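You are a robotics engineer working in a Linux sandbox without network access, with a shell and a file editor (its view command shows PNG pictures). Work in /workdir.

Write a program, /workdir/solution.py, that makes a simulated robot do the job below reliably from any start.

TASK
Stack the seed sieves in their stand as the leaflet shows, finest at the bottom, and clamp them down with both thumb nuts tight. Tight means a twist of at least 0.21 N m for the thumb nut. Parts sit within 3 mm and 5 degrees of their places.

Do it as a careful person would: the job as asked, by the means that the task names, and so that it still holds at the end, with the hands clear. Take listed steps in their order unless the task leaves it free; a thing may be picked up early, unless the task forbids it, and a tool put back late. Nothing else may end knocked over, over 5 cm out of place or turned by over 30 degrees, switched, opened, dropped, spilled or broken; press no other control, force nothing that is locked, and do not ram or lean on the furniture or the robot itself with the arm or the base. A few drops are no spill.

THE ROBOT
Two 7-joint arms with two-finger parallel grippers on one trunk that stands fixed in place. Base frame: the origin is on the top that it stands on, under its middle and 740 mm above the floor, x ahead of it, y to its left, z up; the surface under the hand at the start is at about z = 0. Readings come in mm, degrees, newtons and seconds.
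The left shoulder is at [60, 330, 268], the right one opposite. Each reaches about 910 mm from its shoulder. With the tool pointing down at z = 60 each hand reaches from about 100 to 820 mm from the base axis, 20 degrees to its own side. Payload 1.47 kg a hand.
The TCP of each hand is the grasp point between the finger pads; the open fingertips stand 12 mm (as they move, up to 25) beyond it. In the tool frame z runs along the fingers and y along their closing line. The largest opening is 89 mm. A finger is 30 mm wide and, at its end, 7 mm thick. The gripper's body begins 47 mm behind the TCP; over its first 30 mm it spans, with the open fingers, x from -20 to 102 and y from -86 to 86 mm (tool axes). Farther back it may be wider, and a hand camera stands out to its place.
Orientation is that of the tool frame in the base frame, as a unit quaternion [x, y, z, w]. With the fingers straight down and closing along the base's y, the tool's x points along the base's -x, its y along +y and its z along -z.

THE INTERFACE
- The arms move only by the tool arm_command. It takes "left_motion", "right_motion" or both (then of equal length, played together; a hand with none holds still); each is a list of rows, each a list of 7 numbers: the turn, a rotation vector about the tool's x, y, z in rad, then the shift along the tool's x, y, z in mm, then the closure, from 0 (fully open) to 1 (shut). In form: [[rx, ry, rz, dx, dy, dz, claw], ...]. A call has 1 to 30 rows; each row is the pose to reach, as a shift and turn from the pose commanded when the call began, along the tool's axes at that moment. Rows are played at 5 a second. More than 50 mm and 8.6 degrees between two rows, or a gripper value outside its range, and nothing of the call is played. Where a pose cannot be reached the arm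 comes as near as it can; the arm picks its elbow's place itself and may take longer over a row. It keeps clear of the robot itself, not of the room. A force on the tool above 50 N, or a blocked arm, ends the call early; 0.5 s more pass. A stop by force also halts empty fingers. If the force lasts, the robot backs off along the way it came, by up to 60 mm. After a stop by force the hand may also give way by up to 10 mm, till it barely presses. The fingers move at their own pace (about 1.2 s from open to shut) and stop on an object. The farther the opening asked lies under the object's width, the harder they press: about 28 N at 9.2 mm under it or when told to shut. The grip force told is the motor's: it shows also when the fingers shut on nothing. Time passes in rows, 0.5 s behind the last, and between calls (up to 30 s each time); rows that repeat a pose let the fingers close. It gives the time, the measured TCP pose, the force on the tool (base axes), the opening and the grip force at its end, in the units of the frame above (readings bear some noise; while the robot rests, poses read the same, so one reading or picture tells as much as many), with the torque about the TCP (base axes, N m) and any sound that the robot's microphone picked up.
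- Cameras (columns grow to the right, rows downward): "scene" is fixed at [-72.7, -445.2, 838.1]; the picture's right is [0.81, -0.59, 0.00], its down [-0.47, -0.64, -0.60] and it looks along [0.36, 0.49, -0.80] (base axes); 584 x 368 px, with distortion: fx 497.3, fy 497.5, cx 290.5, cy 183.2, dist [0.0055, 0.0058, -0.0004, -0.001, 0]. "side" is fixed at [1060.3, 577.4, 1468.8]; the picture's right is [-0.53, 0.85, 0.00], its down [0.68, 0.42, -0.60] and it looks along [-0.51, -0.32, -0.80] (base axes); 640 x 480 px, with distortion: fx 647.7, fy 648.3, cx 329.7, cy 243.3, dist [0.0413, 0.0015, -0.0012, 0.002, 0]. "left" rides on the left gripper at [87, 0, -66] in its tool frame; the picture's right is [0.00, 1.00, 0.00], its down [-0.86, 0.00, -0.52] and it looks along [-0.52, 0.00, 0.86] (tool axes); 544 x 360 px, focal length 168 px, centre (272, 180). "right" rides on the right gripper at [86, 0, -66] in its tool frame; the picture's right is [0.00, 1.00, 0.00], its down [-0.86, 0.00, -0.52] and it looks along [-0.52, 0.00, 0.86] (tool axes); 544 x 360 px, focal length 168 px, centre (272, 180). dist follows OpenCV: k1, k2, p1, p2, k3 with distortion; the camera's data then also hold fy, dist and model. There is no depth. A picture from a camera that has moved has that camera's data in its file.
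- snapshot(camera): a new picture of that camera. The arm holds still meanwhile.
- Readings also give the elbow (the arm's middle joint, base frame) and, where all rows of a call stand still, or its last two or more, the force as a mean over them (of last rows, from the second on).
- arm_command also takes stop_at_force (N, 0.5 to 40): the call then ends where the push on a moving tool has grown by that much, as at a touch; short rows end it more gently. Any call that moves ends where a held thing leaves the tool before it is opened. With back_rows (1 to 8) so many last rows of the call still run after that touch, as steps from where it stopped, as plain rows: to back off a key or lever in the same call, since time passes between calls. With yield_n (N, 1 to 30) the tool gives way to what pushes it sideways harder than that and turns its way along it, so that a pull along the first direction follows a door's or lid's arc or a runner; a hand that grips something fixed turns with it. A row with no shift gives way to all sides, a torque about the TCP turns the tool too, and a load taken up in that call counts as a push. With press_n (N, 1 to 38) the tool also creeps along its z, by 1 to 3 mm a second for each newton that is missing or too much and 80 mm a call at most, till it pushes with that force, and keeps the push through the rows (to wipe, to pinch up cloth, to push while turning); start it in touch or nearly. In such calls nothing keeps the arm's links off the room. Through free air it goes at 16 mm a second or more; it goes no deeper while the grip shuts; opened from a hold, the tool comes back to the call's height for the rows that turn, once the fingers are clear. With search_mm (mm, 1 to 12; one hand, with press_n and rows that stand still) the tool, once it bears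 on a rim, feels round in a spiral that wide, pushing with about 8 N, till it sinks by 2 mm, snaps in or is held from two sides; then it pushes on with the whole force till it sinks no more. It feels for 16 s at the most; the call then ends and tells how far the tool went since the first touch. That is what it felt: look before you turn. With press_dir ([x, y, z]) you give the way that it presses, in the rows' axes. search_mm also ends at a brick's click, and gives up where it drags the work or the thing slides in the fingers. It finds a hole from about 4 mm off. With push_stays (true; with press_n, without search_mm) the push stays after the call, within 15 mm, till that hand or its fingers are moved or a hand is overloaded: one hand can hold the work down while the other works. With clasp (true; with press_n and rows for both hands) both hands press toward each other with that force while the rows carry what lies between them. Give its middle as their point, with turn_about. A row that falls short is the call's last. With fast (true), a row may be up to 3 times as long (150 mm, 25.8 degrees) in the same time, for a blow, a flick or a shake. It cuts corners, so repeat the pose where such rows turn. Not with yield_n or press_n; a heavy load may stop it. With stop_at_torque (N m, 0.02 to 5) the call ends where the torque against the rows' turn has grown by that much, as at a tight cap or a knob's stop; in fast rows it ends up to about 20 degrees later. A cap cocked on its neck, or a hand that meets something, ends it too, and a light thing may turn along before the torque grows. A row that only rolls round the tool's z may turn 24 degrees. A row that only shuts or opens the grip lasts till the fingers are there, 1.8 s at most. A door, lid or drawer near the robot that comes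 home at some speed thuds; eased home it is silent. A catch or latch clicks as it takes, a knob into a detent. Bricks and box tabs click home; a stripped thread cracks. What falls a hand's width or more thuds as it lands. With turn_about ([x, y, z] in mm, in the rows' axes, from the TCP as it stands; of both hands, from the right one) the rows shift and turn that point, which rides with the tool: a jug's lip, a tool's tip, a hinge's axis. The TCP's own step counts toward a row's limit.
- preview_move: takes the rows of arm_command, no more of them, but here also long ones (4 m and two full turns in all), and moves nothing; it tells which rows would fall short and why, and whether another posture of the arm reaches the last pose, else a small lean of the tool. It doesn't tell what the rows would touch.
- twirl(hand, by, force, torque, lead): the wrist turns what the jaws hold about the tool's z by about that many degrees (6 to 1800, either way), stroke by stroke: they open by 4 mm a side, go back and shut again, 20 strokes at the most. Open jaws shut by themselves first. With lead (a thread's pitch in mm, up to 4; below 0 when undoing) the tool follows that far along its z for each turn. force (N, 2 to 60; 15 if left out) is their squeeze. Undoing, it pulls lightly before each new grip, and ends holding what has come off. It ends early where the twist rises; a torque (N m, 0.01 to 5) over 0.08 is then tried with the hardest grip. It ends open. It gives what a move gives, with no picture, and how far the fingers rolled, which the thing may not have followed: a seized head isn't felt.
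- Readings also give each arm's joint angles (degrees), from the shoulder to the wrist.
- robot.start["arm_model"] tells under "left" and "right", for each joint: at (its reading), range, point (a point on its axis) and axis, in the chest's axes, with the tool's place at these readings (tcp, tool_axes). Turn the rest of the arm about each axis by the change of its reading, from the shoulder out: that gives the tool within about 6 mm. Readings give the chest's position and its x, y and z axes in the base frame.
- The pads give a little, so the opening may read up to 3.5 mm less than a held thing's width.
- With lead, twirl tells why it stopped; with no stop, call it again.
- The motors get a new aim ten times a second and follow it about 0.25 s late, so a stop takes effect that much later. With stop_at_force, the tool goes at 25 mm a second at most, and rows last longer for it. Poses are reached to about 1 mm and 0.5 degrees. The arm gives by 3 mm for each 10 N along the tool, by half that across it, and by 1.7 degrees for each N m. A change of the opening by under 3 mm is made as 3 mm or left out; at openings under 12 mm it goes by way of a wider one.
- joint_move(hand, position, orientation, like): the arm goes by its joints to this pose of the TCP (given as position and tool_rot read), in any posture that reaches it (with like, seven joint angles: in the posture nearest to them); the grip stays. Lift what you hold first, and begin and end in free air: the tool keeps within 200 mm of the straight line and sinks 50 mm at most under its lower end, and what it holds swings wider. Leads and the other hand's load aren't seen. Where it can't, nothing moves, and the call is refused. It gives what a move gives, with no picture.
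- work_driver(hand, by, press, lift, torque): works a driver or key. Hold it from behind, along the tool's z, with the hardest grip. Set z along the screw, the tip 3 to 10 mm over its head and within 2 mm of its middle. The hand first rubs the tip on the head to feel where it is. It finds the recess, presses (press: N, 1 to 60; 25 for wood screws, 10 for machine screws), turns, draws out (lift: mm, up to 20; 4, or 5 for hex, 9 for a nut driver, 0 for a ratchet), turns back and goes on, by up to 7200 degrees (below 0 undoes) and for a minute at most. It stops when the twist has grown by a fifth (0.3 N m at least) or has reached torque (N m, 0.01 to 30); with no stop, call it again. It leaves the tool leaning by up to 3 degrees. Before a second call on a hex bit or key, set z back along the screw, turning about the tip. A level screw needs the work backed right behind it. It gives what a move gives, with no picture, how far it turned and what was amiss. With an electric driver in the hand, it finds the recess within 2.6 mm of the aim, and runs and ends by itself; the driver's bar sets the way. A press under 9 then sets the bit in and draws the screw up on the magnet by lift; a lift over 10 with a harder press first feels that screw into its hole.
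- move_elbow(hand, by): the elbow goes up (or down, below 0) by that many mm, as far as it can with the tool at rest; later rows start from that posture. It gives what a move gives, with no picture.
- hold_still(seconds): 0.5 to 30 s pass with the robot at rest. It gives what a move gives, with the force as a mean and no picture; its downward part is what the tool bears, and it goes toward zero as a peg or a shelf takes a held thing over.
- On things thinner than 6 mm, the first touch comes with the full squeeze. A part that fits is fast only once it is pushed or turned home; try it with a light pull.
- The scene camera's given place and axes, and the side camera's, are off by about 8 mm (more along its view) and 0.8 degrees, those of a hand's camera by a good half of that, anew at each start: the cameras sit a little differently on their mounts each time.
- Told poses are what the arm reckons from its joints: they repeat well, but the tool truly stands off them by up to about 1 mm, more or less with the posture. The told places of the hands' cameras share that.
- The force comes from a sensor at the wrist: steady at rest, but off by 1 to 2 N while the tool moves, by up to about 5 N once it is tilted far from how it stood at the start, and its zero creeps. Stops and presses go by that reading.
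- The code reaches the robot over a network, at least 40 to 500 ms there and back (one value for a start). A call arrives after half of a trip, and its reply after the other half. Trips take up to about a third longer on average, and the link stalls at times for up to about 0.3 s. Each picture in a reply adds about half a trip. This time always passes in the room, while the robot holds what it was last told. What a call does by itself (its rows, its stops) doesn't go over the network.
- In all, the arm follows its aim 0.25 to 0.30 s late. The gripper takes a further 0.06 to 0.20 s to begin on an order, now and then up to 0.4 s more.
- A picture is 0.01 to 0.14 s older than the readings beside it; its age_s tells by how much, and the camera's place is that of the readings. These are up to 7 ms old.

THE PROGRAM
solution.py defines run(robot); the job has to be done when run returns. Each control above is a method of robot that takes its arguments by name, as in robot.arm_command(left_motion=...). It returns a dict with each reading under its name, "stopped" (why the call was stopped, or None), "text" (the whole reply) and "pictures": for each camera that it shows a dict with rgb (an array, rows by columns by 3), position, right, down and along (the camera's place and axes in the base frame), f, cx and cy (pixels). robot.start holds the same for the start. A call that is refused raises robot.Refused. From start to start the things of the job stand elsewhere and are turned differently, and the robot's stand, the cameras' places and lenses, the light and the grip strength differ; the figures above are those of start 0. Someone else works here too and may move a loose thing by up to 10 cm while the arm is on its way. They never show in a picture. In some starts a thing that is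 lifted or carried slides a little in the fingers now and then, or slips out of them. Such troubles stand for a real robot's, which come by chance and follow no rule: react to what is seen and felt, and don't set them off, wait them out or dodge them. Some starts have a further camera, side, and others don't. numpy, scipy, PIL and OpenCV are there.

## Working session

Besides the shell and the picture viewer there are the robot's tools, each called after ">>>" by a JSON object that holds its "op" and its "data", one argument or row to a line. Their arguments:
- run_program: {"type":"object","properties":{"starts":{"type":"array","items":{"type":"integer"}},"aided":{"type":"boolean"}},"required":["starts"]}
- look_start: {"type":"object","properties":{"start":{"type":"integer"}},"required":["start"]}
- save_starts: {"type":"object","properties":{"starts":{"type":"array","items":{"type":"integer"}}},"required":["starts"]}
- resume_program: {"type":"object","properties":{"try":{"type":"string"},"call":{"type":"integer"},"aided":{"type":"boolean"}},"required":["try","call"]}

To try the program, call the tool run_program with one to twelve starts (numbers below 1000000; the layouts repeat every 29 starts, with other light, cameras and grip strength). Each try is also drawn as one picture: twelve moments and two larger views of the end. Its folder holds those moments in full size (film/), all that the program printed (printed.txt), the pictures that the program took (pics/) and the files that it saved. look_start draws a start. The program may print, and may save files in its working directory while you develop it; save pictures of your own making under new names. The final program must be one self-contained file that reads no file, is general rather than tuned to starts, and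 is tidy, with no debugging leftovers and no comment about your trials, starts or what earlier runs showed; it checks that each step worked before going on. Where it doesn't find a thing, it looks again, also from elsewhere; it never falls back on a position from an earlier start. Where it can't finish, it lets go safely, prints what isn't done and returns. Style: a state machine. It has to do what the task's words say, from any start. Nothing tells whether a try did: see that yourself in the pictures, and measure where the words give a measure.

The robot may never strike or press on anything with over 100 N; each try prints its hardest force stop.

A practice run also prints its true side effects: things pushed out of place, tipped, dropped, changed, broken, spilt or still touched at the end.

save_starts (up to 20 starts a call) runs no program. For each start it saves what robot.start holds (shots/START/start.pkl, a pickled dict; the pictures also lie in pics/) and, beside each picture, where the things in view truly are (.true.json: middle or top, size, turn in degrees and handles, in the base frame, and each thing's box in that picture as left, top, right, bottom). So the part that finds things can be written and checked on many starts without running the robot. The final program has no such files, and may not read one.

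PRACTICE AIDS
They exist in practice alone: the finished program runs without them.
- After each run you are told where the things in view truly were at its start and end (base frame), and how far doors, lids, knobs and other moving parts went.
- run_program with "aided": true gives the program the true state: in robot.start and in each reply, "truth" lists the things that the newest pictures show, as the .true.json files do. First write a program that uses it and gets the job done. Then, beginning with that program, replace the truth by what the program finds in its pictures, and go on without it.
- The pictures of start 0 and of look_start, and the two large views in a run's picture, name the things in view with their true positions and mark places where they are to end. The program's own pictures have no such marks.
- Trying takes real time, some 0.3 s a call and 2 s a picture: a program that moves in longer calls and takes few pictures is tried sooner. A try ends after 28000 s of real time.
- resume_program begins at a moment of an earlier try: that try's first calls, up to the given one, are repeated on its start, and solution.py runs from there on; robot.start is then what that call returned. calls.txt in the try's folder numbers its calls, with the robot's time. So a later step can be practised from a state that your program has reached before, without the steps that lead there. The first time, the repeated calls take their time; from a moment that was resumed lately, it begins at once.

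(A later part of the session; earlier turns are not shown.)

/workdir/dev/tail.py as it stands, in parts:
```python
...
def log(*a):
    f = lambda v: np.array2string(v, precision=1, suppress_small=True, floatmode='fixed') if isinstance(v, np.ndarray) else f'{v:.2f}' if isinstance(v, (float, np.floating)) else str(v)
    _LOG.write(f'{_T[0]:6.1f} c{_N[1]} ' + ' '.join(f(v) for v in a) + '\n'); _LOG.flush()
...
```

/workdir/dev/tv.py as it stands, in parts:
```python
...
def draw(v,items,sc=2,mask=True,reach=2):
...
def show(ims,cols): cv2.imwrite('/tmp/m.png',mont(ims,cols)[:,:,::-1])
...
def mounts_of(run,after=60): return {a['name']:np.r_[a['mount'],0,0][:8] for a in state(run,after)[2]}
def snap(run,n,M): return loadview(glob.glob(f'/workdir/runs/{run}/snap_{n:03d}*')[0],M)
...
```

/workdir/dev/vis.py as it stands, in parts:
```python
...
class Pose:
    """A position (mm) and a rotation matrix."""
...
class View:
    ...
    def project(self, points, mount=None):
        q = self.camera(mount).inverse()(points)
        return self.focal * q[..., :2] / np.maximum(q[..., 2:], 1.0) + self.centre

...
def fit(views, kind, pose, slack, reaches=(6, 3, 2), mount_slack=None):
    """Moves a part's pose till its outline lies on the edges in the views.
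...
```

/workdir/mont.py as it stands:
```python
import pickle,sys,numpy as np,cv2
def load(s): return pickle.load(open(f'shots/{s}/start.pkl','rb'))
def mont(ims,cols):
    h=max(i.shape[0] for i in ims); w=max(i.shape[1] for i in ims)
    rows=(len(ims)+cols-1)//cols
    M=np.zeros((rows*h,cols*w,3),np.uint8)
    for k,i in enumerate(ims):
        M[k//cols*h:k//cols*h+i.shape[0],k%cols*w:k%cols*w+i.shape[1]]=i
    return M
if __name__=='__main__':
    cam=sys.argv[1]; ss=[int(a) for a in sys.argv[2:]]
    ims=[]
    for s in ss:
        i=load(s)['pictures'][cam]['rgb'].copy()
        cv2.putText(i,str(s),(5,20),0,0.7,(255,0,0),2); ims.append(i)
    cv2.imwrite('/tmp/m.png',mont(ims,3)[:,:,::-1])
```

```bash
cd /workdir/dev; cat vis.py
```

```text
import re
from itertools import product

import cv2
import numpy as np
from scipy.ndimage import map_coordinates
from scipy.spatial.transform import Rotation


def turn(vector):
    return Rotation.from_rotvec(vector).as_matrix()


def spin(degrees):
    return turn([0, 0, np.radians(degrees)])


class Pose:
    """A position (mm) and a rotation matrix."""

    def __init__(self, p, R=None):
        self.p = np.array(p, float)
        self.R = np.eye(3) if R is None else R

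    def __call__(self, points):
        return np.asarray(points, float) @ self.R.T + self.p

    def __matmul__(self, other):
        return Pose(self(other.p), self.R @ other.R)

    def inverse(self):
        return Pose(-self.R.T @ self.p, self.R.T)

    def moved(self, step):
        """Shifted (mm) and turned (degrees) along its own axes."""
        return self @ Pose(step[:3], turn(np.radians(step[3:])))

    @property
    def yaw(self):
        return np.degrees(np.arctan2(self.R[1, 0], self.R[0, 0]))

    @property
    def tilt(self):
        return np.degrees(np.arccos(min(1.0, abs(self.R[2, 2]))))


def shifted(pose, shift):
    return Pose(pose.p + shift, pose.R)


def circle(radius, z, x=0.0, n=48):
    a = np.linspace(0, 2 * np.pi, n, endpoint=False)
    return np.column_stack([x + radius * np.cos(a), radius * np.sin(a), np.full(n, float(z))])


def rectangle(a, b, z):
    return np.array([[a, b, z], [-a, b, z], [-a, -b, z], [a, -b, z]], float)


def stacked(*clouds):
    return np.vstack(clouds)


# Colours as log(R/G), log(B/G) against the wood of the bench.
HUES = {"wood": (0, 0), "grey": (-0.23, 0.26), "blue": (-0.67, 0.84), "green": (-0.94, -0.41),
        "yellow": (0.04, -1.1), "red": (0.9, 0.05), "stand": (-0.46, 0.10)}
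# Mixes of R, G and B that are higher on a part than on what lies round it.
CONTRAST = {"blue": (-0.5, -0.5, 1), "green": (-0.6, 1, -0.4), "yellow": (0.5, 0.5, -1), "red": (1, -1, 0),
            "stand": (-1, 1, 0), "grey": (-1, 0, 1), "black": (-1, 0, 0.3), "bright": (0, -0.3, 1)}
SIEVES = ("blue", "green", "yellow", "red")
ROD_SPAN, ROD_TOP = 57.0, 200.0

# The outline of each thing: points that span a convex piece, the piece's contrast, and -1 for a hole.
OUTLINES = {kind: [(stacked(circle(39, 36), circle(39, 6)), kind, 1)] for kind in SIEVES}
OUTLINES.update(
    pan=[(circle(39, 36), "grey", 1)],
    lid=[(circle(39, 10), "grey", 1)],
    bar=[(rectangle(72, 16, 14), "grey", 1), (circle(4.8, 14, ROD_SPAN), "grey", -1),
         (circle(4.8, 14, -ROD_SPAN), "grey", -1), (circle(10.5, 14), "grey", -1)],
    nut=[(stacked(circle(13.8, 23), circle(15.2, 21), circle(15.2, 7), circle(11, 0)), "black", 1)],
    leaflet=[(np.array([[0, 210, 0], [0, -210, 0], [165, -210, 265], [165, 210, 265]], float), "grey", 1)],
    stand=[(stacked(rectangle(84, 59, 16), rectangle(85, 60, 14), rectangle(85, 60, 1)), "stand", 1)],
    rods=[(stacked(circle(3.8, ROD_TOP - 1.4, x, 16), circle(4, ROD_TOP - 23.4, x, 16)), "bright", 1)
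          for x in (ROD_SPAN, -ROD_SPAN)],
)
OUTLINES["stand with rods"] = OUTLINES["stand"] + OUTLINES["rods"]


def fingertip(opening):
    """How far the fingertips stand beyond the TCP."""
    return 25 - 13 * (min(opening, 89) / 89) ** 3


def camera_pose(picture):
    axes = np.column_stack([picture[k] for k in ("right", "down", "along")])
    return Pose(picture["position"], Rotation.from_matrix(axes).as_matrix())


class View:
    """One picture of a hand camera, with its colours sorted out.

    The mount corrects the camera's told place: a shift (mm) and a turn (degrees) along its own axes,
    then a tilt (degrees) of the whole hand about the base's x and y.
    """

    def __init__(self, picture, position, bracket, opening, mount):
        self.bracket, self.opening, self.mount = bracket, opening, mount
        self.tool = Pose(position, camera_pose(picture).R @ bracket.R.T)
        self.focal = picture["f"]
        self.centre = np.array([picture["cx"], picture["cy"]]) - 0.5
        rgb = np.asarray(picture["rgb"], np.float32)
        soft = cv2.GaussianBlur(rgb, (0, 0), 0.7) + 2
        hue = np.log(soft[..., [0, 2]] / soft[..., 1:2])
        wood_hue = np.array([0.22, -0.23])
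        for spread in (0.16, 0.1, 0.07):
            wood = np.linalg.norm(hue - wood_hue, axis=-1) < spread
            if wood.sum() > 500:
                wood_hue = np.median(hue[wood], axis=0)
        level = np.median(soft[..., 1][wood]) if wood.any() else 100.0
        self.rgb = rgb / (level * np.exp([wood_hue[0], 0, wood_hue[1]]))
        nearest = np.argmin([((hue - wood_hue - h) ** 2).sum(-1) for h in HUES.values()], axis=0)
        self.shows = {name: nearest == i for i, name in enumerate(HUES)}
        self.shows["dark"] = self.shows["grey"] & (soft[..., 1] < 0.86 * level)
        self.shows["light"] = self.shows["grey"] & (soft[..., 1] > 1.1 * level)
        self.shows["ground"] = self.shows["wood"] | self.shows["stand"]
        self.shows["thing"] = ~self.shows["ground"]
        self.mixes = {}
        self.open = np.ones(rgb.shape[:2], np.uint8)
        self.hide_gripper()

    def camera(self, mount=None):
        mount = self.mount if mount is None else mount
        tool = Pose(self.tool.p, turn(np.radians([mount[6], mount[7], 0])) @ self.tool.R)
        return (tool @ self.bracket).moved(mount[:6])

    def project(self, points, mount=None):
        q = self.camera(mount).inverse()(points)
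        return self.focal * q[..., :2] / np.maximum(q[..., 2:], 1.0) + self.centre

    def hide(self, points, margin=2):
        """Leaves out of all measurements the pixels that a convex body covers."""
        hull = cv2.convexHull(np.clip(self.project(points), -5000, 5000).astype(np.int32))
        cv2.fillConvexPoly(self.open, hull, 0)
        cv2.polylines(self.open, [hull], True, 0, 2 * margin + 1)

    def hide_gripper(self):
        half, tip = self.opening / 2, fingertip(self.opening)
        finger = [(half, tip), (half + 7, tip), (half, tip - 58), (half + 14, tip - 35), (half + 14, tip - 58)]
        link = [(half + 8, tip - 48), (half + 30, tip - 48), (half * 0.8 + 56, -60), (half * 0.4 + 8, -60)]
        for side in (1, -1):
            for piece in (finger, link):
                self.hide(self.tool([(x, side * y, z) for x in (-15, 17) for y, z in piece]))
        self.open[int(self.project(self.tool([25, 0, -47]))[1]) - 4:] = 0

    def sample(self, image, pixels, order=0):
        return map_coordinates(image, [pixels[..., 1], pixels[..., 0]], order=order, cval=0)

    def contrast(self, name, blur):
        if (name, blur) not in self.mixes:
            mix = self.rgb @ CONTRAST[name] if name in CONTRAST else 0.3 * self.shows[name]
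            self.mixes[name, blur] = cv2.GaussianBlur(mix, (0, 0), blur)
        return self.mixes[name, blur]

    def sees(self, point):
        return bool(self.sample(self.open, self.project(point[None]))[0])

    def outline(self, cloud, pose):
        """Points along the outline of a convex piece, with their outward normals in the picture."""
        pixels = np.clip(self.project(pose(cloud)), -5000, 5000)
        hull = cv2.convexHull(pixels.astype(np.float32), returnPoints=False).ravel()
        points, normals = [], []
        for a, b in zip(hull, np.roll(hull, -1)):
            along = pixels[b] - pixels[a]
            length = np.hypot(*along) + 1e-9
            n = int(min(length, 600) / 3) + 1
            share = (np.arange(n)[:, None] + 0.5) / n
            points.append(cloud[a] + share * (cloud[b] - cloud[a]))
            normals.append(np.tile(np.array([along[1], -along[0]]) / length, (n, 1)))
        return np.vstack(points), np.vstack(normals)

    def edges(self, kind, pose, reach):
        """Pairs points of a thing's outline with the colour steps that lie within reach (px) of them.

        Gives the points, their normals, the steps' places along these, and how many points were in sight.
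        """
        steps = np.arange(-reach - 1, reach + 1.01, 0.5)
        pieces = []
        for cloud, contrast, sign in OUTLINES[kind]:
            points, normals = self.outline(cloud, pose)
            lines = self.project(pose(points))[:, None] + sign * steps[:, None] * normals[:, None]
            seen = self.sample(self.open, lines).all(axis=1)
            profile = self.sample(self.contrast(contrast, 0.9), lines[seen], order=1)
            pieces.append((points[seen], sign * normals[seen], profile))
        points, normals, profile = (np.vstack(arrays) for arrays in zip(*pieces))
        fall = profile[:, :-2] - profile[:, 2:]
        best = np.argmax(fall[:, 1:-1], axis=1) + 1
        before, peak, after = (fall[np.arange(len(best)), best + k] for k in (-1, 0, 1))
        found = (peak > 0.03) & (peak >= before) & (peak >= after)
        offset = steps[best + 1] + 0.25 * (before - after) / np.minimum(before - 2 * peak + after, -1e-6)
        goal = (self.project(pose(points)) * normals).sum(axis=1) + offset
        return points[found], normals[found], goal[found], len(points)


def fit(views, kind, pose, slack, reaches=(6, 3, 2), mount_slack=None):
    """Moves a part's pose till its outline lies on the edges in the views.

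    slack tells how freely each shift (mm) and turn (degrees) may change; with mount_slack the
    camera's mount is corrected as well. Gives the pose and the share of the outline that agrees.
    """
    slack = np.concatenate([slack, np.zeros(8) if mount_slack is None else mount_slack]).astype(float)
    free = np.flatnonzero(slack)
    mount = views[0].mount.copy()
    change = np.zeros(14)
    agreed = 0.0

    for reach in reaches:
        pairs = [view.edges(kind, pose.moved(change[:6]), reach) for view in views]
        if sum(len(pair[0]) for pair in pairs) < 8:
            return pose, 0.0

        def misses(c):
            at = pose.moved(c[:6])
            return np.concatenate([
                (view.project(at(points), None if mount_slack is None else mount + c[6:]) * normals).sum(axis=1) - goal
                for view, (points, normals, goal, _) in zip(views, pairs)])

        miss = misses(change)
        slope = np.column_stack([(misses(change + 0.05 * np.eye(14)[k]) - miss) / 0.05 for k in free])
        for scale in (0.5 * reach, 0.3 * reach, 0.2 * reach, 0.2 * reach):
            weight = 1 / (1 + (miss / scale) ** 2)
            stiff = 1 / slack[free] ** 2
            change[free] -= np.linalg.solve((slope.T * weight) @ slope + np.diag(stiff),
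                                            (slope.T * weight) @ miss + stiff * change[free])
            miss = misses(change)
        if mount_slack is not None:
            views[0].mount[:] = mount + change[6:]
        agreed = (np.abs(miss) < 1.0).sum() / max(20, sum(pair[3] for pair in pairs))
    fit.miss = miss  # DEBUG
    return pose.moved(change[:6]), agreed


# ---------------------------------------------------------------- finding things on the bench

CELL = 3.0
GRID_X, GRID_Y = np.meshgrid(np.arange(-60, 800, CELL), np.arange(-600, 600, CELL), indexing="ij")
ROBOT_FEET = [((60, 330), 63), ((60, -330), 63), ((0, 0), 50)]


def band(inner, outer):
    return lambda x, y: (np.hypot(x, y) >= inner) & (np.hypot(x, y) <= outer)


def frame(a, b, inner, outer):
    return lambda x, y: np.abs(np.maximum(np.abs(x) - a, np.abs(y) - b) - (inner + outer) / 2) <= (outer - inner) / 2


def strip(front, back, inner, outer):
    return lambda x, y: (x >= front) & (x <= back) & (np.abs(y) >= inner) & (np.abs(y) <= outer)


# Each thing from above: the height of its top, then the regions with the colour due and its weight.
PATTERNS = {kind: (32, [(band(31, 38), kind, 1.0), (band(48, 58), "wood", 0.5)]) for kind in SIEVES}
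PATTERNS.update(
    pan=(36, [(band(0, 36), "grey", 1.0), (band(44, 54), "wood", 1.0), (band(0, 9), "light", 0.1)]),
    lid=(10, [(band(22, 36), "light", 1.0), (band(44, 54), "wood", 1.0), (band(0, 9), "dark", 0.5)]),
    bar=(14, [(frame(72, 16, -9, -2), "light", 1.0), (frame(72, 16, 5, 13), "wood", 1.0)]),
    nut=(17, [(band(0, 13), "dark", 1.0), (band(24, 32), "wood", 1.0)]),
    stand=(16, [(frame(85, 60, -16, -3), "stand", 1.0), (frame(85, 60, 6, 16), "wood", 0.7)]),
    leaflet=(0, [(strip(8, 30, 0, 200), "grey", 1.0), (strip(-30, -8, 0, 200), "wood", 1.0),
                 (strip(-10, 15, 220, 238), "wood", 0.4)]),
)


def candidates(views, kind, count=4):
    """The places on the bench that look most like a thing, as (score, pose), best first."""
    height, regions = PATTERNS[kind]
    cells = np.stack([GRID_X, GRID_Y, np.full_like(GRID_X, height)], axis=-1)
    seen = np.zeros(GRID_X.shape, np.float32)
    sums = {colour: np.zeros_like(seen) for _, colour, _ in regions}
    for view in views:
        rays = cells - view.camera().p
        steepness = (rays[..., 2] ** 2 / (rays ** 2).sum(axis=-1)).astype(np.float32)
        pixels = view.project(cells).astype(np.float32)
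        weight = cv2.remap(view.open, pixels, None, cv2.INTER_NEAREST) * steepness ** 2 * (steepness > 0.25)
        seen += weight
        for colour in sums:
            sums[colour] += weight * cv2.remap(view.shows[colour].astype(np.float32), pixels, None, cv2.INTER_LINEAR)
    shares = {colour: np.where(seen > 0, total / np.maximum(seen, 1e-6), 0.3) for colour, total in sums.items()}

    size = 82 if kind == "leaflet" else 42
    u, v = np.meshgrid(*[np.arange(-size, size + 1) * CELL] * 2, indexing="ij")
    yaws = np.arange(-90, 90, 6) if kind in ("bar", "fallen bar", "stand", "leaflet") else np.zeros(1)
    scores = np.zeros((len(yaws),) + seen.shape, np.float32)
    for score, yaw in zip(scores, np.radians(yaws)):
        x, y = u * np.cos(yaw) + v * np.sin(yaw), v * np.cos(yaw) - u * np.sin(yaw)
        for region, colour, weight in regions:
            kernel = region(x, y).astype(np.float32)
            score += weight * cv2.filter2D(shares[colour], -1, kernel / kernel.sum())
    best = scores.max(axis=0) / sum(weight for _, _, weight in regions)
    for (x, y), radius in ROBOT_FEET:
        best[np.hypot(GRID_X - x, GRID_Y - y) < radius + 12] = 0

    found = []
    for _ in range(count):
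        i, j = np.unravel_index(np.argmax(best), best.shape)
        found.append((float(best[i, j]), Pose([GRID_X[i, j], GRID_Y[i, j], 0], spin(yaws[scores[:, i, j].argmax()]))))
        best[np.hypot(GRID_X - GRID_X[i, j], GRID_Y - GRID_Y[i, j]) < (30 if kind == "nut" else 50)] = 0
    return found
```

```bash
cd /workdir/dev; cat arm.py; cat tail.py; cat exp_mis.py
```

```text
# ---------------------------------------------------------------- the arms

TRAVEL = 262.0
PARK = (30, 330, 380, 0)
PARK_JOINTS = [-30, -35, 0, 125, 0, 88, 0]


class Trouble(Exception):
    """A step did not go as planned."""


def wrap(degrees, period=360):
    return (degrees + period / 2) % period - period / 2


def pointing_down(point, yaw, lean=0.0, roll=0.0):
    """A tool pose with the camera toward yaw; lean swings the fingers toward the camera's side, roll across that."""
    tipped = Rotation.from_euler("YX", [lean, roll], degrees=True).as_matrix()
    return Pose(point, spin(yaw) @ np.diag([1.0, -1.0, -1.0]) @ tipped)


def backed(pose, distance):
    return pose @ Pose([0, 0, -distance])


def above(pose, height=TRAVEL):
    return backed(pose, (height - pose.p[2]) / -pose.R[2, 2])


def line(a, b, step=40.0):
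    """The poses along the straight way from a to b."""
    rotation = Rotation.from_matrix(a.R.T @ b.R).as_rotvec()
    n = int(max(np.linalg.norm(b.p - a.p) / step, np.degrees(np.linalg.norm(rotation)) / 7.5)) + 1
    return [Pose(a.p + (b.p - a.p) * k / n, a.R @ turn(rotation * k / n)) for k in range(1, n + 1)]


class Arm:
    """One arm with its gripper and camera.

    Places are also given around the arm's base as (bearing, radius, height, twist, lean, roll): the bearing
    grows toward the arm's own side, and at no twist the camera points away from the base.
    """

    def __init__(self, robot, name):
        self.robot, self.name = robot, name
        self.side = 1 if name == "left" else -1
        self.foot = Pose([60, 330 * self.side, 0])
        self.reading = robot.start
        self.bracket = self.pose.inverse() @ camera_pose(robot.start["pictures"][name])
        self.mount = np.zeros(8)
        self.claw = 0.0
        self.parked = self.calibrated = False

    @property
    def pose(self):
        return Pose(self.reading[self.name + "_position"],
                    Rotation.from_quat(self.reading[self.name + "_tool_rot"]).as_matrix())

    @property
    def opening(self):
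        return self.reading[self.name + "_opening"]

    def at(self, bearing, radius, height, twist, lean=0.0, roll=0.0):
        a = np.radians(self.side * bearing)
        point = self.foot([radius * np.cos(a), radius * np.sin(a), height])
        return pointing_down(point, self.side * (bearing - twist), lean, roll)

    def polar(self, pose):
        x, y, _ = pose.p - self.foot.p
        bearing = self.side * np.degrees(np.arctan2(y, x))
        return np.array([bearing, np.hypot(x, y), pose.p[2], wrap(bearing - self.side * pose.yaw),
                         np.degrees(np.arcsin(pose.R[2, 0])), np.degrees(np.arctan2(-pose.R[2, 1], -pose.R[2, 2]))])

    def sweep(self, goal, rows=None):
        """The way to goal around the arm's base, on which the wrist stays within its range."""
        a, b = self.polar(self.pose), self.polar(goal)
        bearing, radius, height, twist, lean, roll = b - a
        length = np.linalg.norm([np.radians(bearing) * max(a[1], b[1]), radius, height])
        n = rows or int(max(length / 40, np.hypot(abs(bearing - twist) + abs(roll), lean) / 7.5)) + 1
        return [self.at(*(a + (b - a) * k / n)) for k in range(1, n)] + [goal]

    def rows(self, path):
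        steps = [self.pose.inverse() @ pose for pose in path]
        return {self.name + "_motion": [[*Rotation.from_matrix(s.R).as_rotvec().tolist(), *s.p.tolist(), self.claw]
                                        for s in steps]}

    def reaches(self, path):
        return "every row is in reach" in self.robot.preview_move(**self.rows(path))["text"]

    def can_fetch(self, grasp):
        """Tells whether the arm gets to the grasp from above, with a little to spare."""
        bearing, radius, *rest = self.polar(grasp)
        spare = self.at(bearing, radius + (10 if radius > 400 else -10), *rest)
        return self.reaches(self.sweep(above(spare), 8) + line(above(spare), backed(spare, -3), 60))

    def call(self, control, **arguments):
        """Runs a control and gives why it stopped, if it did."""
        self.parked = False
        self.reading = getattr(self.robot, control)(**arguments)
        return self.reading["stopped"]

    def play(self, path, **options):
        for k in range(0, len(path), 24):
            stopped = self.call("arm_command", **self.rows(path[k:k + 24]), **options)
            if stopped:
                return stopped
        return None

    def follow(self, path):
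        """Moves through free air and comes to rest."""
        stopped = self.play(path + [path[-1]] * 2)
        if stopped:
            raise Trouble(stopped)
        if np.linalg.norm(self.pose.p - path[-1].p) > 8:
            raise Trouble(f"the {self.name} arm fell short")

    def go(self, goal):
        self.follow(line(self.pose, goal))

    def travel(self, goal):
        self.follow(self.sweep(goal))

    def settle(self, goal, within=0.8):
        """Goes to goal, and goes there anew from a little way back till it stands within so many mm of it."""
        self.go(goal)
        for _ in range(5):
            miss = self.pose.inverse() @ goal
            if np.hypot(*miss.p[:2]) < within and abs(miss.yaw) < 0.6 * within:
                break
            self.follow([goal.moved([0, 0, -15, 0, 0, 2])] * 2 + [goal])

    def feel(self, goal, force, step):
        """Goes toward goal till it touches something, and tells whether it did."""
        stopped = self.play(line(self.pose, goal, step), stop_at_force=force)
        if stopped and "as much as was asked" not in stopped:
            raise Trouble(stopped)
        if not stopped and np.linalg.norm(self.pose.p - goal.p) > 4:
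            raise Trouble(f"the {self.name} arm fell short")
        return bool(stopped)

    def jaws(self, opening):
        self.claw = float(np.clip(1 - opening / 89, 0, 1))
        self.play([self.pose] * 3)

    def rise(self, height=TRAVEL):
        """Draws the tool back along its fingers, up to the height."""
        if self.pose.tilt > 45:
            self.straighten()
        if self.pose.p[2] < height - 3:
            self.go(above(self.pose, height))

    def straighten(self):
        """Lifts the tool straight up and lets it point down again."""
        bearing, radius, _, twist = self.polar(self.pose)[:4]
        self.travel(self.at(bearing, radius, TRAVEL, twist))

    def park(self):
        """Brings the empty hand out of the other's way, in a posture that leaves the wrist room."""
        if self.parked:
            return
        self.rise()
        self.claw = 0.0
        bearing, radius, height = self.polar(self.pose)[:3]
        self.go(Pose(self.at(bearing, np.clip(radius, 240, 480), max(height, 340), 0).p, self.pose.R))
        goal = self.at(*PARK)
        try:
            stopped = self.call("joint_move", hand=self.name, position=goal.p.tolist(),
                                orientation=Rotation.from_matrix(goal.R).as_quat().tolist(), like=PARK_JOINTS)
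        except self.robot.Refused:
            stopped = self.play(self.sweep(goal))
        if stopped:
            raise Trouble(stopped)
        self.parked = True

    def look(self):
        picture = self.robot.snapshot(camera=self.name)["pictures"][self.name]
        return View(picture, self.pose.p, self.bracket, self.opening, self.mount)


# ---------------------------------------------------------------- keeping the hand clear of things

# Half length, half width, corner radius and height of each loose part.
BODIES = {kind: (0, 0, 39, 36) for kind in SIEVES + ("pan", "lid")}
BODIES.update(bar=(72, 16, 0, 14), nut=(0, 0, 19, 32))


def block(xs, ys, zs):
    spread = [np.linspace(a, b, int(abs(b - a) / 7) + 2) for a, b in (xs, ys)]
    return np.stack(np.meshgrid(*spread, zs), axis=-1).reshape(-1, 3)


def hand_points(opening):
    """Points on the lower faces of the hand, in the tool frame."""
    half, tip = opening / 2, fingertip(opening)
    jaw = stacked(block((-15, 15), (half, half + 7), [tip]), block((-15, 15), (half + 7, half + 15), [tip - 30]),
                  block((-17, 17), (half, half + 28), [tip - 45]), block((-17, 17), (45, half * 0.8 + 51), [-47]))
    return stacked(jaw, jaw * [1, -1, 1], block((-26, 26), (-52, 52), [-47]), block((-38, 38), (-52, 52), [-62]),
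                   block((-58, -38), (-15, 15), [-85]), block((38, 72), (-4, 4), [-62]),
                   block((72, 106), (-13, 13), [-60]), circle(25, -160),
                   *[circle(50, z, n=24) for z in (-160, -220, -280, -340)])


def gaps(points, obstacles):
    """How far each point is from the nearest of some upright bodies, given as (pose, body)."""
    least = np.full(len(points), np.inf)
    for pose, (a, b, radius, top) in obstacles:
        q = pose.inverse()(points)
        beside = np.hypot(np.maximum(np.abs(q[:, 0]) - a, 0), np.maximum(np.abs(q[:, 1]) - b, 0)) - radius
        least = np.minimum(least, np.maximum(beside, q[:, 2] - top))
    return least


def clearance(points, obstacles):
    """The least gap to the obstacles, or nothing if a point lies in the bench."""
    return gaps(points, obstacles).min() if points[:, 2].min() > 1 else 0.0


import pickle as _pk, traceback as _tb
_T = [0.0]; _N = [0, 0]; _LOG = open('log.txt', 'w') if __name__ != 'offline' else None
def log(*a):
    f = lambda v: np.array2string(v, precision=1, suppress_small=True, floatmode='fixed') if isinstance(v, np.ndarray) else f'{v:.2f}' if isinstance(v, (float, np.floating)) else str(v)
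    _LOG.write(f'{_T[0]:6.1f} c{_N[1]} ' + ' '.join(f(v) for v in a) + '\n'); _LOG.flush()
class _Spy:
    def __init__(s, robot, resumed):
        s.r = robot; s.start = robot.start; s.Refused = robot.Refused; s.last = robot.start
        s.br = {}
        for h in ('left', 'right'):
            if not resumed:
                b = Pose(s.start[h + '_position'], Rotation.from_quat(s.start[h + '_tool_rot']).as_matrix()).inverse() @ camera_pose(s.start['pictures'][h]); s.br[h] = (b.p, b.R)
    def __getattr__(s, name):
        fn = getattr(s.r, name)
        def call(**kw):
            _N[1] += 1
            try:
                r = fn(**kw)
            except s.r.Refused as e:
                log('   !! refused', name, e); raise
            if name == 'snapshot':
                _N[0] += 1; d = dict(r); d['state'] = {k: v for k, v in s.last.items() if k not in ('pictures', 'arm_model', 'truth')}; d['bracket'] = s.br
                if _SAVE: _pk.dump(d, open(f'snap_{_N[0]:03d}_{kw["camera"]}.pkl', 'wb'))
                job = _J[0]; t = ''
                if r.get('truth') and job.done < len(ORDER) and job.part and 1:
                    p = np.array(s.last[kw['camera'] + '_position'])
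                    c = [t for t in r['truth'] if job.kind in t['name']]
                    if c:
                        t = min(c, key=lambda t: np.linalg.norm(t['centre'] - p)); t = f"truth {t['centre']} y{t['yaw']} t{t['tilt']} " + str({k: v for k, v in t.items() if k not in ('name', 'centre', 'yaw', 'tilt', 'foot_top_z', 'size', 'box')} or '')
                log('   snap', _N[0], t)
            elif name != 'preview_move':
                s.last = r; _T[0] = r['time']
                ex = [l for l in r['text'].split('\n') if not l.startswith(('left_', 'right_', 'time', 'chest', 'stops so far', 'left joints allow', 'right joints allow')) and 'by as much as was asked' not in l]
                if ex: log('   !', name, ' | '.join(ex)[:400])
            return r
        return call
_J = [None]; _SAVE = True; _STATES = {}; _RESUME = None; _EXP = None
def _plain(o):
    if isinstance(o, Pose): return ('Pose', o.p, o.R)
    if isinstance(o, Part): return ('Part', id(o), {k: _plain(v) for k, v in o.__dict__.items() if not type(v).__name__ in ('function', 'method')})
    if isinstance(o, Arm): return ('Arm', o.name)
    if isinstance(o, list): return [_plain(v) for v in o]
    if isinstance(o, dict): return {k: _plain(v) for k, v in o.items()}
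    return o
def _rich(o, job, parts):
    if isinstance(o, tuple) and len(o) and isinstance(o[0], str):
        if o[0] == 'Pose': return Pose(o[1], o[2])
        if o[0] == 'Arm': return job.arms[o[1] == 'right']
        if o[0] == 'Part':
            if o[1] not in parts:
                parts[o[1]] = Part.__new__(Part); parts[o[1]].__dict__.update(_rich(o[2], job, parts))
            return parts[o[1]]
    if isinstance(o, list): return [_rich(v, job, parts) for v in o]
    if isinstance(o, dict): return {k: _rich(v, job, parts) for k, v in o.items()}
    return o
def mark(job, state):
    log('==', state.__name__, ORDER[job.done] if job.done < len(ORDER) else '')
    arms = [{k: _plain(v) if k != 'reading' else {a: b for a, b in v.items() if a not in ('pictures', 'arm_model', 'truth')} for k, v in a.__dict__.items() if k != 'robot'} for a in job.arms]
    _STATES[_N[1]] = (state.__name__, {k: _plain(v) for k, v in job.__dict__.items() if k not in ('robot', 'arms', 'views') and type(v).__name__ not in ('function', 'method')}, arms, _N[0])
    _pk.dump(_STATES, open('states.pkl', 'wb'))
def run(robot):
    spy = _Spy(robot, _RESUME is not None); state = None
    if _RESUME:
        import base64
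        call, (name, d, arms, snaps) = _pk.loads(base64.b64decode(_RESUME)); _N[:] = [snaps, call]
        spy.start = dict(arms[0]['reading'], pictures={h: dict(position=[0, 0, 0], right=[1, 0, 0], down=[0, 1, 0], along=[0, 0, 1]) for h in ('left', 'right')})
        job = Job(spy)
        for a, v in zip(job.arms, arms):
            a.__dict__.update(_rich(v, job, {})); a.mount = np.r_[a.mount, 0, 0][:8]; spy.br[a.name] = (a.bracket.p, a.bracket.R)
        spy.last = max((a.reading for a in job.arms), key=lambda r: r['time'])
        job.__dict__.update(_rich(d, job, {})); state = getattr(job, name)
    else:
        job = Job(spy)
    _J[0] = job
    try:
        _EXP(job) if _EXP else job.run(state)
        print('END', job.done, int(_T[0]))
    except Exception:
        log(_tb.format_exc()); print('EXC', job.done, _tb.format_exc()[-150:])
def _tr(job, names, low=50):
    r = job.robot.r.snapshot(camera=job.arm.name)
    log('      T', ' | '.join(f"{t['name'][-5:]} {t['centre']} y{t['yaw']} t{t['tilt']} {t['foot_top_z']}" for t in r['truth'] if any(n in t['name'] for n in names) and t['centre'][2] > low))
def _F(job):
    arm = job.arm
    log('   at', arm.pose.p, arm.pose.yaw, arm.pose.tilt, arm.reading[arm.name + '_ft_force'], arm.reading[arm.name + '_torque'], arm.opening, arm.reading[arm.name + '_joint angles'])
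MOST_STEPS = 900
def _EXP(job):
    """Gives each part a mishap on its way, once."""
    rng = np.random.default_rng(int(job.robot.start['left_position'][0] * 10) + _SEED)
    real = job.carry; had = set()
    def carry():
        arm = job.arm
        if job.done in had or job.kind not in _KINDS: return real()
        had.add(job.done)
        mode = rng.choice(_MODES.get(job.kind, _MODES['']))
        log('MISHAP', job.kind, mode); print('*', job.kind, mode)
        if mode in ('flip', 'side'):
            if job.kind in ('lid', 'bar'):
                b, r, tw = job.clear_spot([0, 60]); arm.travel(arm.at(b, r, TRAVEL, tw))
                if job.kind == 'bar': goal = arm.at(b, r, 110, tw, 0, 80)
                else: goal = arm.at(b, r, 150, tw, 88)
                arm.play(arm.sweep(goal)); arm.jaws(89); job.grip = None; arm.straighten(); return job.recover
            a = 180 if mode == 'flip' else rng.choice([90, -90])
            job.grip = job.grip @ Pose([0, 0, job.part.middle], turn([0, np.radians(a), 0])) @ Pose([0, 0, -job.part.middle])
            job.part.sure = False; job.part.standing = False
            real_grasp = job.part.grasp
            def grasp(yaw, lean, along=0):
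                fake = job.part.pose
                job.part.pose = fake @ Pose([0, 0, job.part.middle], turn([0, -np.radians(a), 0])) @ Pose([0, 0, -job.part.middle])
                g = real_grasp(yaw, lean); job.part.pose = fake
                return g
            job.part.grasp = grasp
            return job.move_aside
        if mode == 'top':
            goal = shifted(job.holding(HOVER), [*rng.normal(0, 3, 2), 0]); arm.travel(goal)
        elif mode == 'off':
            a = rng.uniform(0, 6.3); goal = shifted(job.holding(HOVER), [5 * np.cos(a), 5 * np.sin(a), 0]); arm.travel(goal)
            arm.feel(shifted(goal, [0, 0, SEAT[job.kind] - HOVER]), 3, 5)
        else:
            path = arm.sweep(job.holding(HOVER), 60); d = rng.uniform(60, 125) if mode == 'near' else rng.uniform(100, 250)
            goal = min(path, key=lambda p: abs(apart(p, job.stand) - d)); arm.travel(goal)
        arm.jaws(89); job.grip = None; arm.call('hold_still', seconds=1.5)
        return job.recover
    job.carry = carry
    job.tighten = job.finish
    job.run()
_SEED = 0; _KINDS = ORDER
_MODES = {'': ['flip', 'side', 'near', 'top', 'off'], 'lid': ['flip', 'near', 'off'], 'bar': ['side', 'near', 'top'], 'nut': ['flip', 'side', 'near', 'top']}
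```

```bash
cd /workdir/dev; cat t2.py; cat fd.py | head -60; cat tv.py; sed -n 366,380p job.py
```

```text
from fd import *
import vis
exec(open('fall.py').read())
rng=np.random.default_rng(0)
for i,c in enumerate(CASES):
    vs=views_of(c); kind=c[1]; t=c[2]; t0=time.time()
    if len(sys.argv)>1 and kind not in sys.argv[1:] or t['tilt']==0 and kind!='nut': continue
    pts=np.array(t['centre'])+rng.uniform(-1,1,3)*8+(3.5 if kind=='nut' else 5)*np.array(list(product(range(-4,5),repeat=3)))
    p,a=fit_lying(vs,kind,pts[pts[:,2]>3]); s=()
    if kind!='bar': p=right_way_round(vs,kind,p); s=np.array(right_way_round.s)
    tilt=np.degrees(np.arccos(p.R[2,2]))
    print(i,kind,t['tilt'],f'{tilt:.0f} a={a:.2f}',(p([0,0,dict(lid=17.5,bar=7,nut=11.5).get(kind,18)])-t['centre']).round(1),s)
from tv import *
import os
CASES=[]
for s in range(17,23):
    run=f'025_start{s}'; meta,a,b=pickle.load(open(f'/workdir/runs/{run}/meta.pkl','rb'))
    for kind,t,first in meta: CASES.append((run,kind,t,first,(a,b)))
def mounts(run):
    s=pickle.load(open(f'/workdir/runs/{run}/states.pkl','rb')); st=s[max(s)]
    return {a['name']:a['mount'] for a in st[2]}, st[1]
def views_of(case):
    M,_=mounts(case[0]); return [snap(case[0],case[3]+k,M) for k in range(4)]
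import sys,glob,pickle,time; sys.path[:0]=['/workdir','/workdir/dev']
import numpy as np, cv2
from vis import *
from mont import mont
np.set_printoptions(precision=2,suppress=True,linewidth=170)
KIND={'pan':'pan','blue':'blue','green':'green','yellow':'yellow','red':'red','lid':'lid','bar':'bar','nut':'nut','stand':'stand','leaflet':'leaflet'}
def kindof(t): return [k for k in KIND if k in t['name']][0]
def tpose(t): return Pose([*t['centre'][:2],t['foot_top_z'][0]],spin(t['yaw']))
def loadview(f,mounts):
    r=pickle.load(open(f,'rb')); h=list(r['pictures'])[0]; st=r['state']
    v=View(r['pictures'][h],st[h+'_position'],r.get('bracket') and Pose(*r['bracket'][h]) or Pose(st[h+'_position'],Rotation.from_quat(st[h+'_tool_rot']).as_matrix()).inverse()@camera_pose(r['pictures'][h]),st[h+'_opening'],mounts[h])
    v.raw=r['pictures'][h]['rgb']; v.truth=r.get('truth'); v.hand=h; v.name=f.split('/')[-1][5:-4]
    return v
def draw(v,items,sc=2,mask=True,reach=2):
    im=v.raw.copy()
    if mask: im[v.open==0]=im[v.open==0]*0.6+np.array([90,0,90])
    im=cv2.resize(im,None,fx=sc,fy=sc,interpolation=cv2.INTER_CUBIC)
    for kind,pose in items:
        P,N,G,_=v.edges(kind,pose,reach); p=v.project(pose(P)); q=p+N*(G-(p*N).sum(1))[:,None]
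        for a,b in zip(p,q):
            cv2.circle(im,tuple(((a+.5)*sc-.5).round().astype(int)),0,(255,0,255),-1); cv2.circle(im,tuple(((b+.5)*sc-.5).round().astype(int)),0,(0,255,255),-1)
    cv2.putText(im,v.name,(5,16),0,0.5,(255,0,0),1)
    return im
def show(ims,cols): cv2.imwrite('/tmp/m.png',mont(ims,cols)[:,:,::-1])
def state(run,after):
    s=pickle.load(open(f'/workdir/runs/{run}/states.pkl','rb')); c=min(k for k in s if k>=after); return s[c]
def mounts_of(run,after=60): return {a['name']:np.r_[a['mount'],0,0][:8] for a in state(run,after)[2]}
def snap(run,n,M): return loadview(glob.glob(f'/workdir/runs/{run}/snap_{n:03d}*')[0],M)
def crop(v,point,K=6,h=150,w=150,marks=(),im=None):
    im=cv2.resize(v.raw,None,fx=K,fy=K,interpolation=cv2.INTER_CUBIC) if im is None else im
    for pts,c in marks:
        for p in v.project(pts): cv2.circle(im,tuple(((p+.5)*K-.5).round().astype(int)),1,c,-1)
    c=(v.project(np.array(point,float))*K).astype(int); im=cv2.copyMakeBorder(im,h,h,w,w,0); c=np.clip(c,0,[im.shape[1]-2*w,im.shape[0]-2*h])
    return im[c[1]:c[1]+2*h,c[0]:c[0]+2*w]
    def follow_part(self, views):
        """Adds a view, corrects a standing part's place and the grasp by it, and tells whether the part has stayed."""
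        part = self.part
        views.append(self.arm.look())
        if not part.standing:
            return True
        pose, agreed = fit(views[-1:], part.kind, part.pose, on_bench(part.kind))
        log("  seen", pose.p, pose.yaw, agreed)  # DEBUG
        if agreed < 0.4 or apart(pose, part.pose) > (3.5 if len(views) > 1 else 10):
            return False
        pose = fit(views, part.kind, pose, on_bench(part.kind), (2, 2))[0]
        self.grasp, part.pose = pose @ part.pose.inverse() @ self.grasp, pose
        return True

    def approach(self):
```

```bash
cd /workdir; ls runs | tail -20; grep -n "lying" runs/027_start2*/log.txt | cut -c1-170; grep -n -B12 -A6 "c1198" runs/027_start23/log.txt | cut -c1-170 | head -50
```

```text
022_start6
022_start7
022_start8
023_start3
024_start10
024_start12
024_start14
024_start15
024_start16
024_start9
025_start17
025_start18
025_start19
025_start20
025_start21
025_start22
026_start23
026_start24
027_start23
027_start24
runs/027_start23/log.txt:72: 211.9 c100   lying [ 431.5 -358.0   36.2] [  -0.2   -0.5 -100.0] 0.94 [55.0 90.6]
runs/027_start23/log.txt:107: 347.1 c162   lying [ 437.1 -354.0    0.7] [  1.6   1.6 100.0] 0.80 [55.0 41.4]
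runs/027_start23/log.txt:173: 478.4 c238   lying [368.6 121.1   5.4] [ 2.1 12.9 99.1] 0.85 [55.0 21.2]
runs/027_start23/log.txt:205: 575.5 c286   lying [294.8 415.6   0.4] [  0.0  -0.5 100.0] 0.99 [55.0 22.9]
runs/027_start23/log.txt:301: 787.0 c396   lying [ 454.6 -266.6   38.9] [55.0 83.5 -1.5] 0.75 [ 0.0 62.0]
runs/027_start23/log.txt:333: 902.8 c452   lying [ 477.1 -239.2    0.2] [  0.5  -0.1 100.0] 0.99 [55.0  3.4]
runs/027_start23/log.txt:399:1072.9 c540   lying [502.9 421.5  37.2] [ -4.9   1.2 -99.9] 0.80 [55.0 68.5]
runs/027_start23/log.txt:431:1207.1 c602   lying [504.4 421.5  -0.7] [-2.9  1.4 99.9] 0.86 [55.0 25.5]
runs/027_start23/log.txt:518:1400.8 c707   lying [140.3 -36.2  48.2] [ 76.0 -50.1  41.4] 0.14 [55.0  0.0]
runs/027_start23/log.txt:525:1435.3 c726   lying [364.9  -1.6 138.3] [20.6  1.1 97.8] 0.88 [55.0 12.2]
runs/027_start23/log.txt:554:1533.9 c775   lying [ 366.8 -218.4   -0.3] [ -0.6   0.3 100.0] 0.98 [55.0 16.1]
runs/027_start23/log.txt:637:1730.2 c883   lying [244.6 114.6  30.5] [-42.9 -39.0 -81.5] 0.67 [55.0 58.2]
runs/027_start23/log.txt:667:1846.4 c939   lying [281.6 214.9  -0.8] [ -0.0  -0.0 100.0] 1.00 [55.0 35.9]
runs/027_start23/log.txt:729:1976.1 c1015   lying [251.4   4.8  -0.3] [ -0.0  -0.0 100.0] 1.00 [55.0 35.9]
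runs/027_start23/log.txt:809:2185.0 c1132   lying [430.0 278.9  15.7] [-67.9  73.4  -0.4] 0.95 [100.0  45.8]
runs/027_start23/log.txt:837:2299.9 c1187   lying [401.7 314.0   0.2] [  1.0  -0.6 100.0] 0.99 [55.0  0.0]
runs/027_start23/log.txt:856:2357.0 c1218   lying [401.3 313.9   0.2] [  3.1  -0.5 100.0] 0.99 [55.0  0.0]
runs/027_start23/log.txt:923:2668.9 c1317   lying [ 308.5 -296.4   24.7] [   0.1    0.5 -100.0] 0.96 [ 55.0 100.0]
runs/027_start23/log.txt:952:2805.3 c1383   lying [ 308.8 -295.8   -0.3] [  0.8  -0.2 100.0] 1.00 [55.0  0.0]
runs/027_start24/log.txt:72: 211.8 c100   lying [ 412.4 -302.9   36.4] [  -0.6    0.3 -100.0] 0.99 [55.0 91.4]
runs/027_start24/log.txt:107: 346.3 c162   lying [ 411.5 -302.8    1.1] [  1.5   0.1 100.0] 0.88 [55.0 47.4]
runs/027_start24/log.txt:175: 517.3 c251   lying [479.1 411.8  36.9] [  -0.5    0.1 -100.0] 0.99 [55.0 90.1]
runs/027_start24/log.txt:209: 651.0 c313   lying [478.9 417.1   0.6] [  0.5   0.4 100.0] 0.99 [55.0 30.5]
runs/027_start24/log.txt:251: 737.6 c366   lying [440.4 -42.6   0.4] [  0.5   0.4 100.0] 0.96 [55.0  5.8]
runs/027_start24/log.txt:292: 857.6 c422   lying [443.8 410.8  39.0] [97.8 21.1  0.3] 0.80 [55.0  0.0]
runs/027_start24/log.txt:324: 972.6 c477   lying [479.9 419.9   0.2] [  0.2  -0.4 100.0] 0.98 [55.0 10.2]
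runs/027_start24/log.txt:417:1187.3 c588   lying [503.3 397.2  38.3] [-83.8  54.6  -0.2] 0.78 [ 5.3 53.3]
runs/027_start24/log.txt:448:1300.3 c643   lying [474.6 419.2  -1.2] [-3.3  3.8 99.9] 0.84 [55.0 29.3]
runs/027_start24/log.txt:511:1432.3 c719   lying [225.6  -3.9   5.3] [-16.4  -2.6  98.6] 0.82 [55.0 17.3]
runs/027_start24/log.txt:540:1536.3 c778   lying [475.3 416.8  -0.1] [  0.2  -0.3 100.0] 0.98 [55.0 27.6]
runs/027_start24/log.txt:622:1738.1 c886   lying [114.9 158.6  29.9] [55.5 33.2 76.2] 0.27 [55.0  8.6]
runs/027_start24/log.txt:629:1767.6 c901   lying [312.4  50.8 168.0] [17.8 -3.0 98.4] 1.00 [55.0 37.1]
runs/027_start24/log.txt:657:1867.2 c950   lying [477.5 420.0  -0.7] [ -0.2   0.4 100.0] 1.00 [55.0 36.2]
runs/027_start24/log.txt:733:2044.0 c1060   lying [468.3 447.9  -0.3] [  0.1   0.0 100.0] 1.00 [55.0 36.2]
runs/027_start24/log.txt:813:2269.3 c1179   lying [369.2 296.7  25.2] [   1.0   -0.1 -100.0] 0.93 [ 55.0 100.0]
runs/027_start24/log.txt:841:2412.5 c1247   lying [370.4 296.3   0.1] [ -0.4  -0.1 100.0] 0.96 [55.0  0.0]
runs/027_start24/log.txt:906:2710.6 c1343   lying [ 310.9 -271.9   15.7] [-38.1  92.5   1.1] 1.00 [50.0  0.0]
runs/027_start24/log.txt:932:2825.9 c1399   lying [ 290.0 -228.8    0.1] [  2.3   0.1 100.0] 1.00 [55.0  0.0]
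833-2274.7 c1174    snap 292 truth [402.0, 314.0, 12.0] y67.0 t0 
834-2282.4 c1178    snap 293 truth [402.0, 314.0, 12.0] y67.0 t0 
835-2290.1 c1182    snap 294 truth [402.0, 314.0, 12.0] y67.0 t0 
836-2297.8 c1186    snap 295 truth [402.0, 314.0, 12.0] y67.0 t0 
837-2299.9 c1187   lying [401.7 314.0   0.2] [  1.0  -0.6 100.0] 0.99 [55.0  0.0]
838-2299.9 c1187 == choose nut
839-2305.4 c1190   grasp nut left [ -2.7 342.1  30.0  27.3   0.0  -0.0]
840-2305.4 c1190 == approach nut
841-2308.5 c1192    snap 296 truth [402.0, 314.0, 12.0] y67.0 t0 
842-2308.5 c1192   seen [402.0 314.0   0.0] 0.00 1.00
843-2310.9 c1194    snap 297 truth [402.0, 314.0, 12.0] y67.0 t0 
844-2310.9 c1194   seen [401.7 314.3   0.0] 0.00 0.88
845:2316.8 c1198    snap 298 truth [402.0, 314.0, 12.0] y67.0 t0 
846:2316.8 c1198   seen [401.8 313.9   0.0] 0.00 0.35
847:2316.8 c1198 == look_again nut
848-2319.4 c1200    snap 299 truth [402.0, 314.0, 12.0] y67.0 t0 
849-2319.4 c1200   found nut [401.4 313.8   0.0] 0.00 1.00 1.00
850-2319.4 c1200 == choose nut
851-2323.5 c1202 == inspect nut
852-2331.8 c1205    snap 300 truth [402.0, 314.0, 12.0] y67.0 t0 
853-2339.5 c1209    snap 301 truth [402.0, 314.0, 12.0] y67.0 t0 
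```

```bash
cd /workdir/dev; cat > t6.py <<'E'
from tv import *
M=mounts_of('027_start23',1190)
ims=[]
v=snap('027_start23',298,M)
p=Pose([401.8,313.9,0])
print(fit([v],'nut',p,[20,20,0,0,0,0])[1])
im=draw(v,[('nut',p)],sc=4)
c=(v.project(p.p)*4).astype(int); ims.append(im[max(0,c[1]-300):c[1]+300,c[0]-300:c[0]+300])
for n in (625,):
    pass
show(ims,1)
E
python3 t6.py; cd ..; for r in runs/022_* runs/027_*; do grep -h -A14 "== approach nut" $r/log.txt | grep seen | awk '{printf "%s ", $NF}'; echo; done
```

```text
0.33783783783783783
1.00 0.88 0.59 1.00 0.98 0.77 
1.00 0.96 0.45 1.00 1.00 0.98 1.00 0.95 0.76 1.00 0.91 0.71 
1.00 0.82 0.62 1.00 0.98 0.74 1.00 0.93 0.66 
1.00 0.91 0.62 1.00 0.86 0.50 
1.00 0.00 1.00 0.98 0.76 1.00 0.98 0.71 
1.00 0.82 0.64 1.00 1.00 0.70 

1.00 0.95 0.70 1.00 0.95 0.71 1.00 0.96 0.62 1.00 0.93 0.61 1.00 0.91 0.61 1.00 0.98 0.62 1.00 0.95 0.67 1.00 0.91 0.61 1.00 0.93 0.61 1.00 0.95 0.70 1.00 0.89 0.64 1.00 0.95 0.64 1.00 0.96 0.67 1.00 0.96 0.64 1.00 0.98 0.73 1.00 0.95 0.68 1.00 0.93 0.64 1.00 0.98 0.62 1.00 0.95 0.65 1.00 0.89 0.64 1.00 0.98 0.67 1.00 0.96 0.64 1.00 0.91 0.70 
1.00 0.90 0.88 1.00 0.91 0.45 1.00 0.88 0.35 1.00 0.98 0.72 1.00 0.98 0.74 1.00 0.93 0.73 
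1.00 0.94 0.94 1.00 0.89 0.52 1.00 0.84 0.57 1.00 0.93 0.69 1.00 0.95 0.72 
```

View /tmp/m.png

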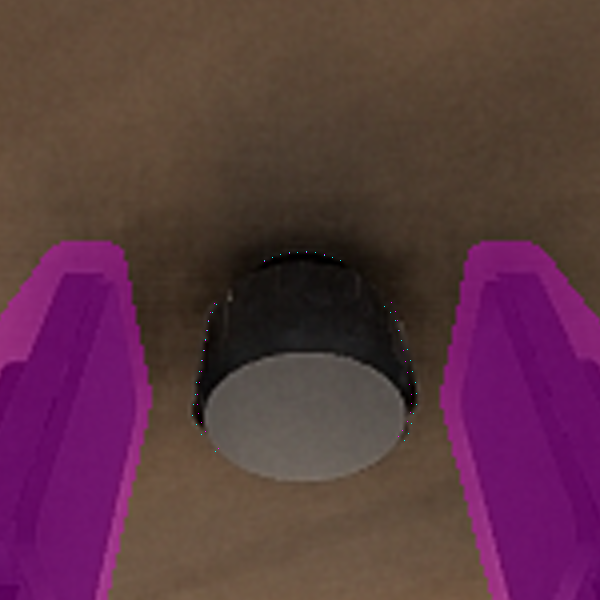

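```bash
cd /workdir; echo nut; grep -h "   nut " runs/022_*/log.txt runs/027_*/log.txt runs/024_*/log.txt | awk '{print $NF}' | sort -n | head -12 | tr '\n' ' '; echo; echo held; grep -h "   held " runs/022_*/log.txt runs/027_*/log.txt | awk '{print $(NF-1)}' | sort -n | head -30 | tr '\n' ' '; echo; echo check;  grep -h "   check " runs/022_*/log.txt runs/027_*/log.txt | awk '{print $(NF)}' | sort -n | head -20 | tr '\n' ' '; echo; echo seen; grep -h "   seen " runs/022_*/log.txt runs/027_*/log.txt | awk '{print $(NF)}' | sort -n | head -30 | tr '\n' ' '; echo; echo stand;  grep -h "   stand " runs/022_*/log.txt runs/027_*/log.txt | awk '{print $(NF)}' | sort -n | head -20 | tr '\n' ' '; echo; cd dev; cat > t6.py <<'E'
from tv import *
M=mounts_of('027_start23',880)
ims=[]
import re
L=open('../runs/027_start23/log.txt').read().split('\n')
for l in L[628:640]: print(l[:150])
E
python3 t6.py
```

```text
nut
0.66 0.70 0.73 0.73 0.73 0.73 0.75 0.75 0.75 0.77 0.77 0.77 
held
0.36 0.37 0.57 0.69 0.70 0.71 0.72 0.73 0.73 0.74 0.74 0.75 0.76 0.78 0.78 0.80 0.80 0.80 0.82 0.82 0.83 0.83 0.83 0.84 0.84 0.84 0.84 0.84 0.84 0.84 
check
0.76 0.78 0.80 0.80 0.81 0.81 0.81 0.83 0.85 0.87 0.89 0.89 0.90 0.90 0.91 0.92 0.92 0.93 0.93 0.94 
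seen
0.00 0.00 0.00 0.00 0.12 0.35 0.45 0.45 0.45 0.45 0.46 0.47 0.50 0.51 0.52 0.52 0.56 0.56 0.56 0.57 0.58 0.59 0.60 0.60 0.61 0.61 0.61 0.61 0.62 0.62 
stand
0.93 0.95 0.95 0.96 0.96 0.96 0.96 0.96 0.96 0.96 0.96 0.96 0.96 0.96 0.96 0.96 0.96 0.96 0.96 0.96 
1689.3 c864   found nut [403.2 300.6   0.0] 0.00 0.99 1.00
1689.3 c864   spots [240.0 114.0] [138.0 -54.0] [183.0  12.0]
1689.3 c864 == choose lid
1696.0 c866 == inspect lid
1705.5 c870    snap 222 truth [238.0, 108.0, 18.0] y59.0 t142 
1713.1 c874    snap 223 truth [238.0, 108.0, 18.0] y59.0 t142 
1720.6 c878    snap 224 truth [238.0, 108.0, 18.0] y59.0 t142 
1728.0 c882    snap 225 truth [238.0, 108.0, 18.0] y59.0 t142 
1730.2 c883   lying [244.6 114.6  30.5] [-42.9 -39.0 -81.5] 0.67 [55.0 58.2]
1730.2 c883 == choose lid
1734.9 c886   grasp lid left [-50.3 283.9  27.9  87.6   0.0   0.1]
1734.9 c886 == approach lid
```

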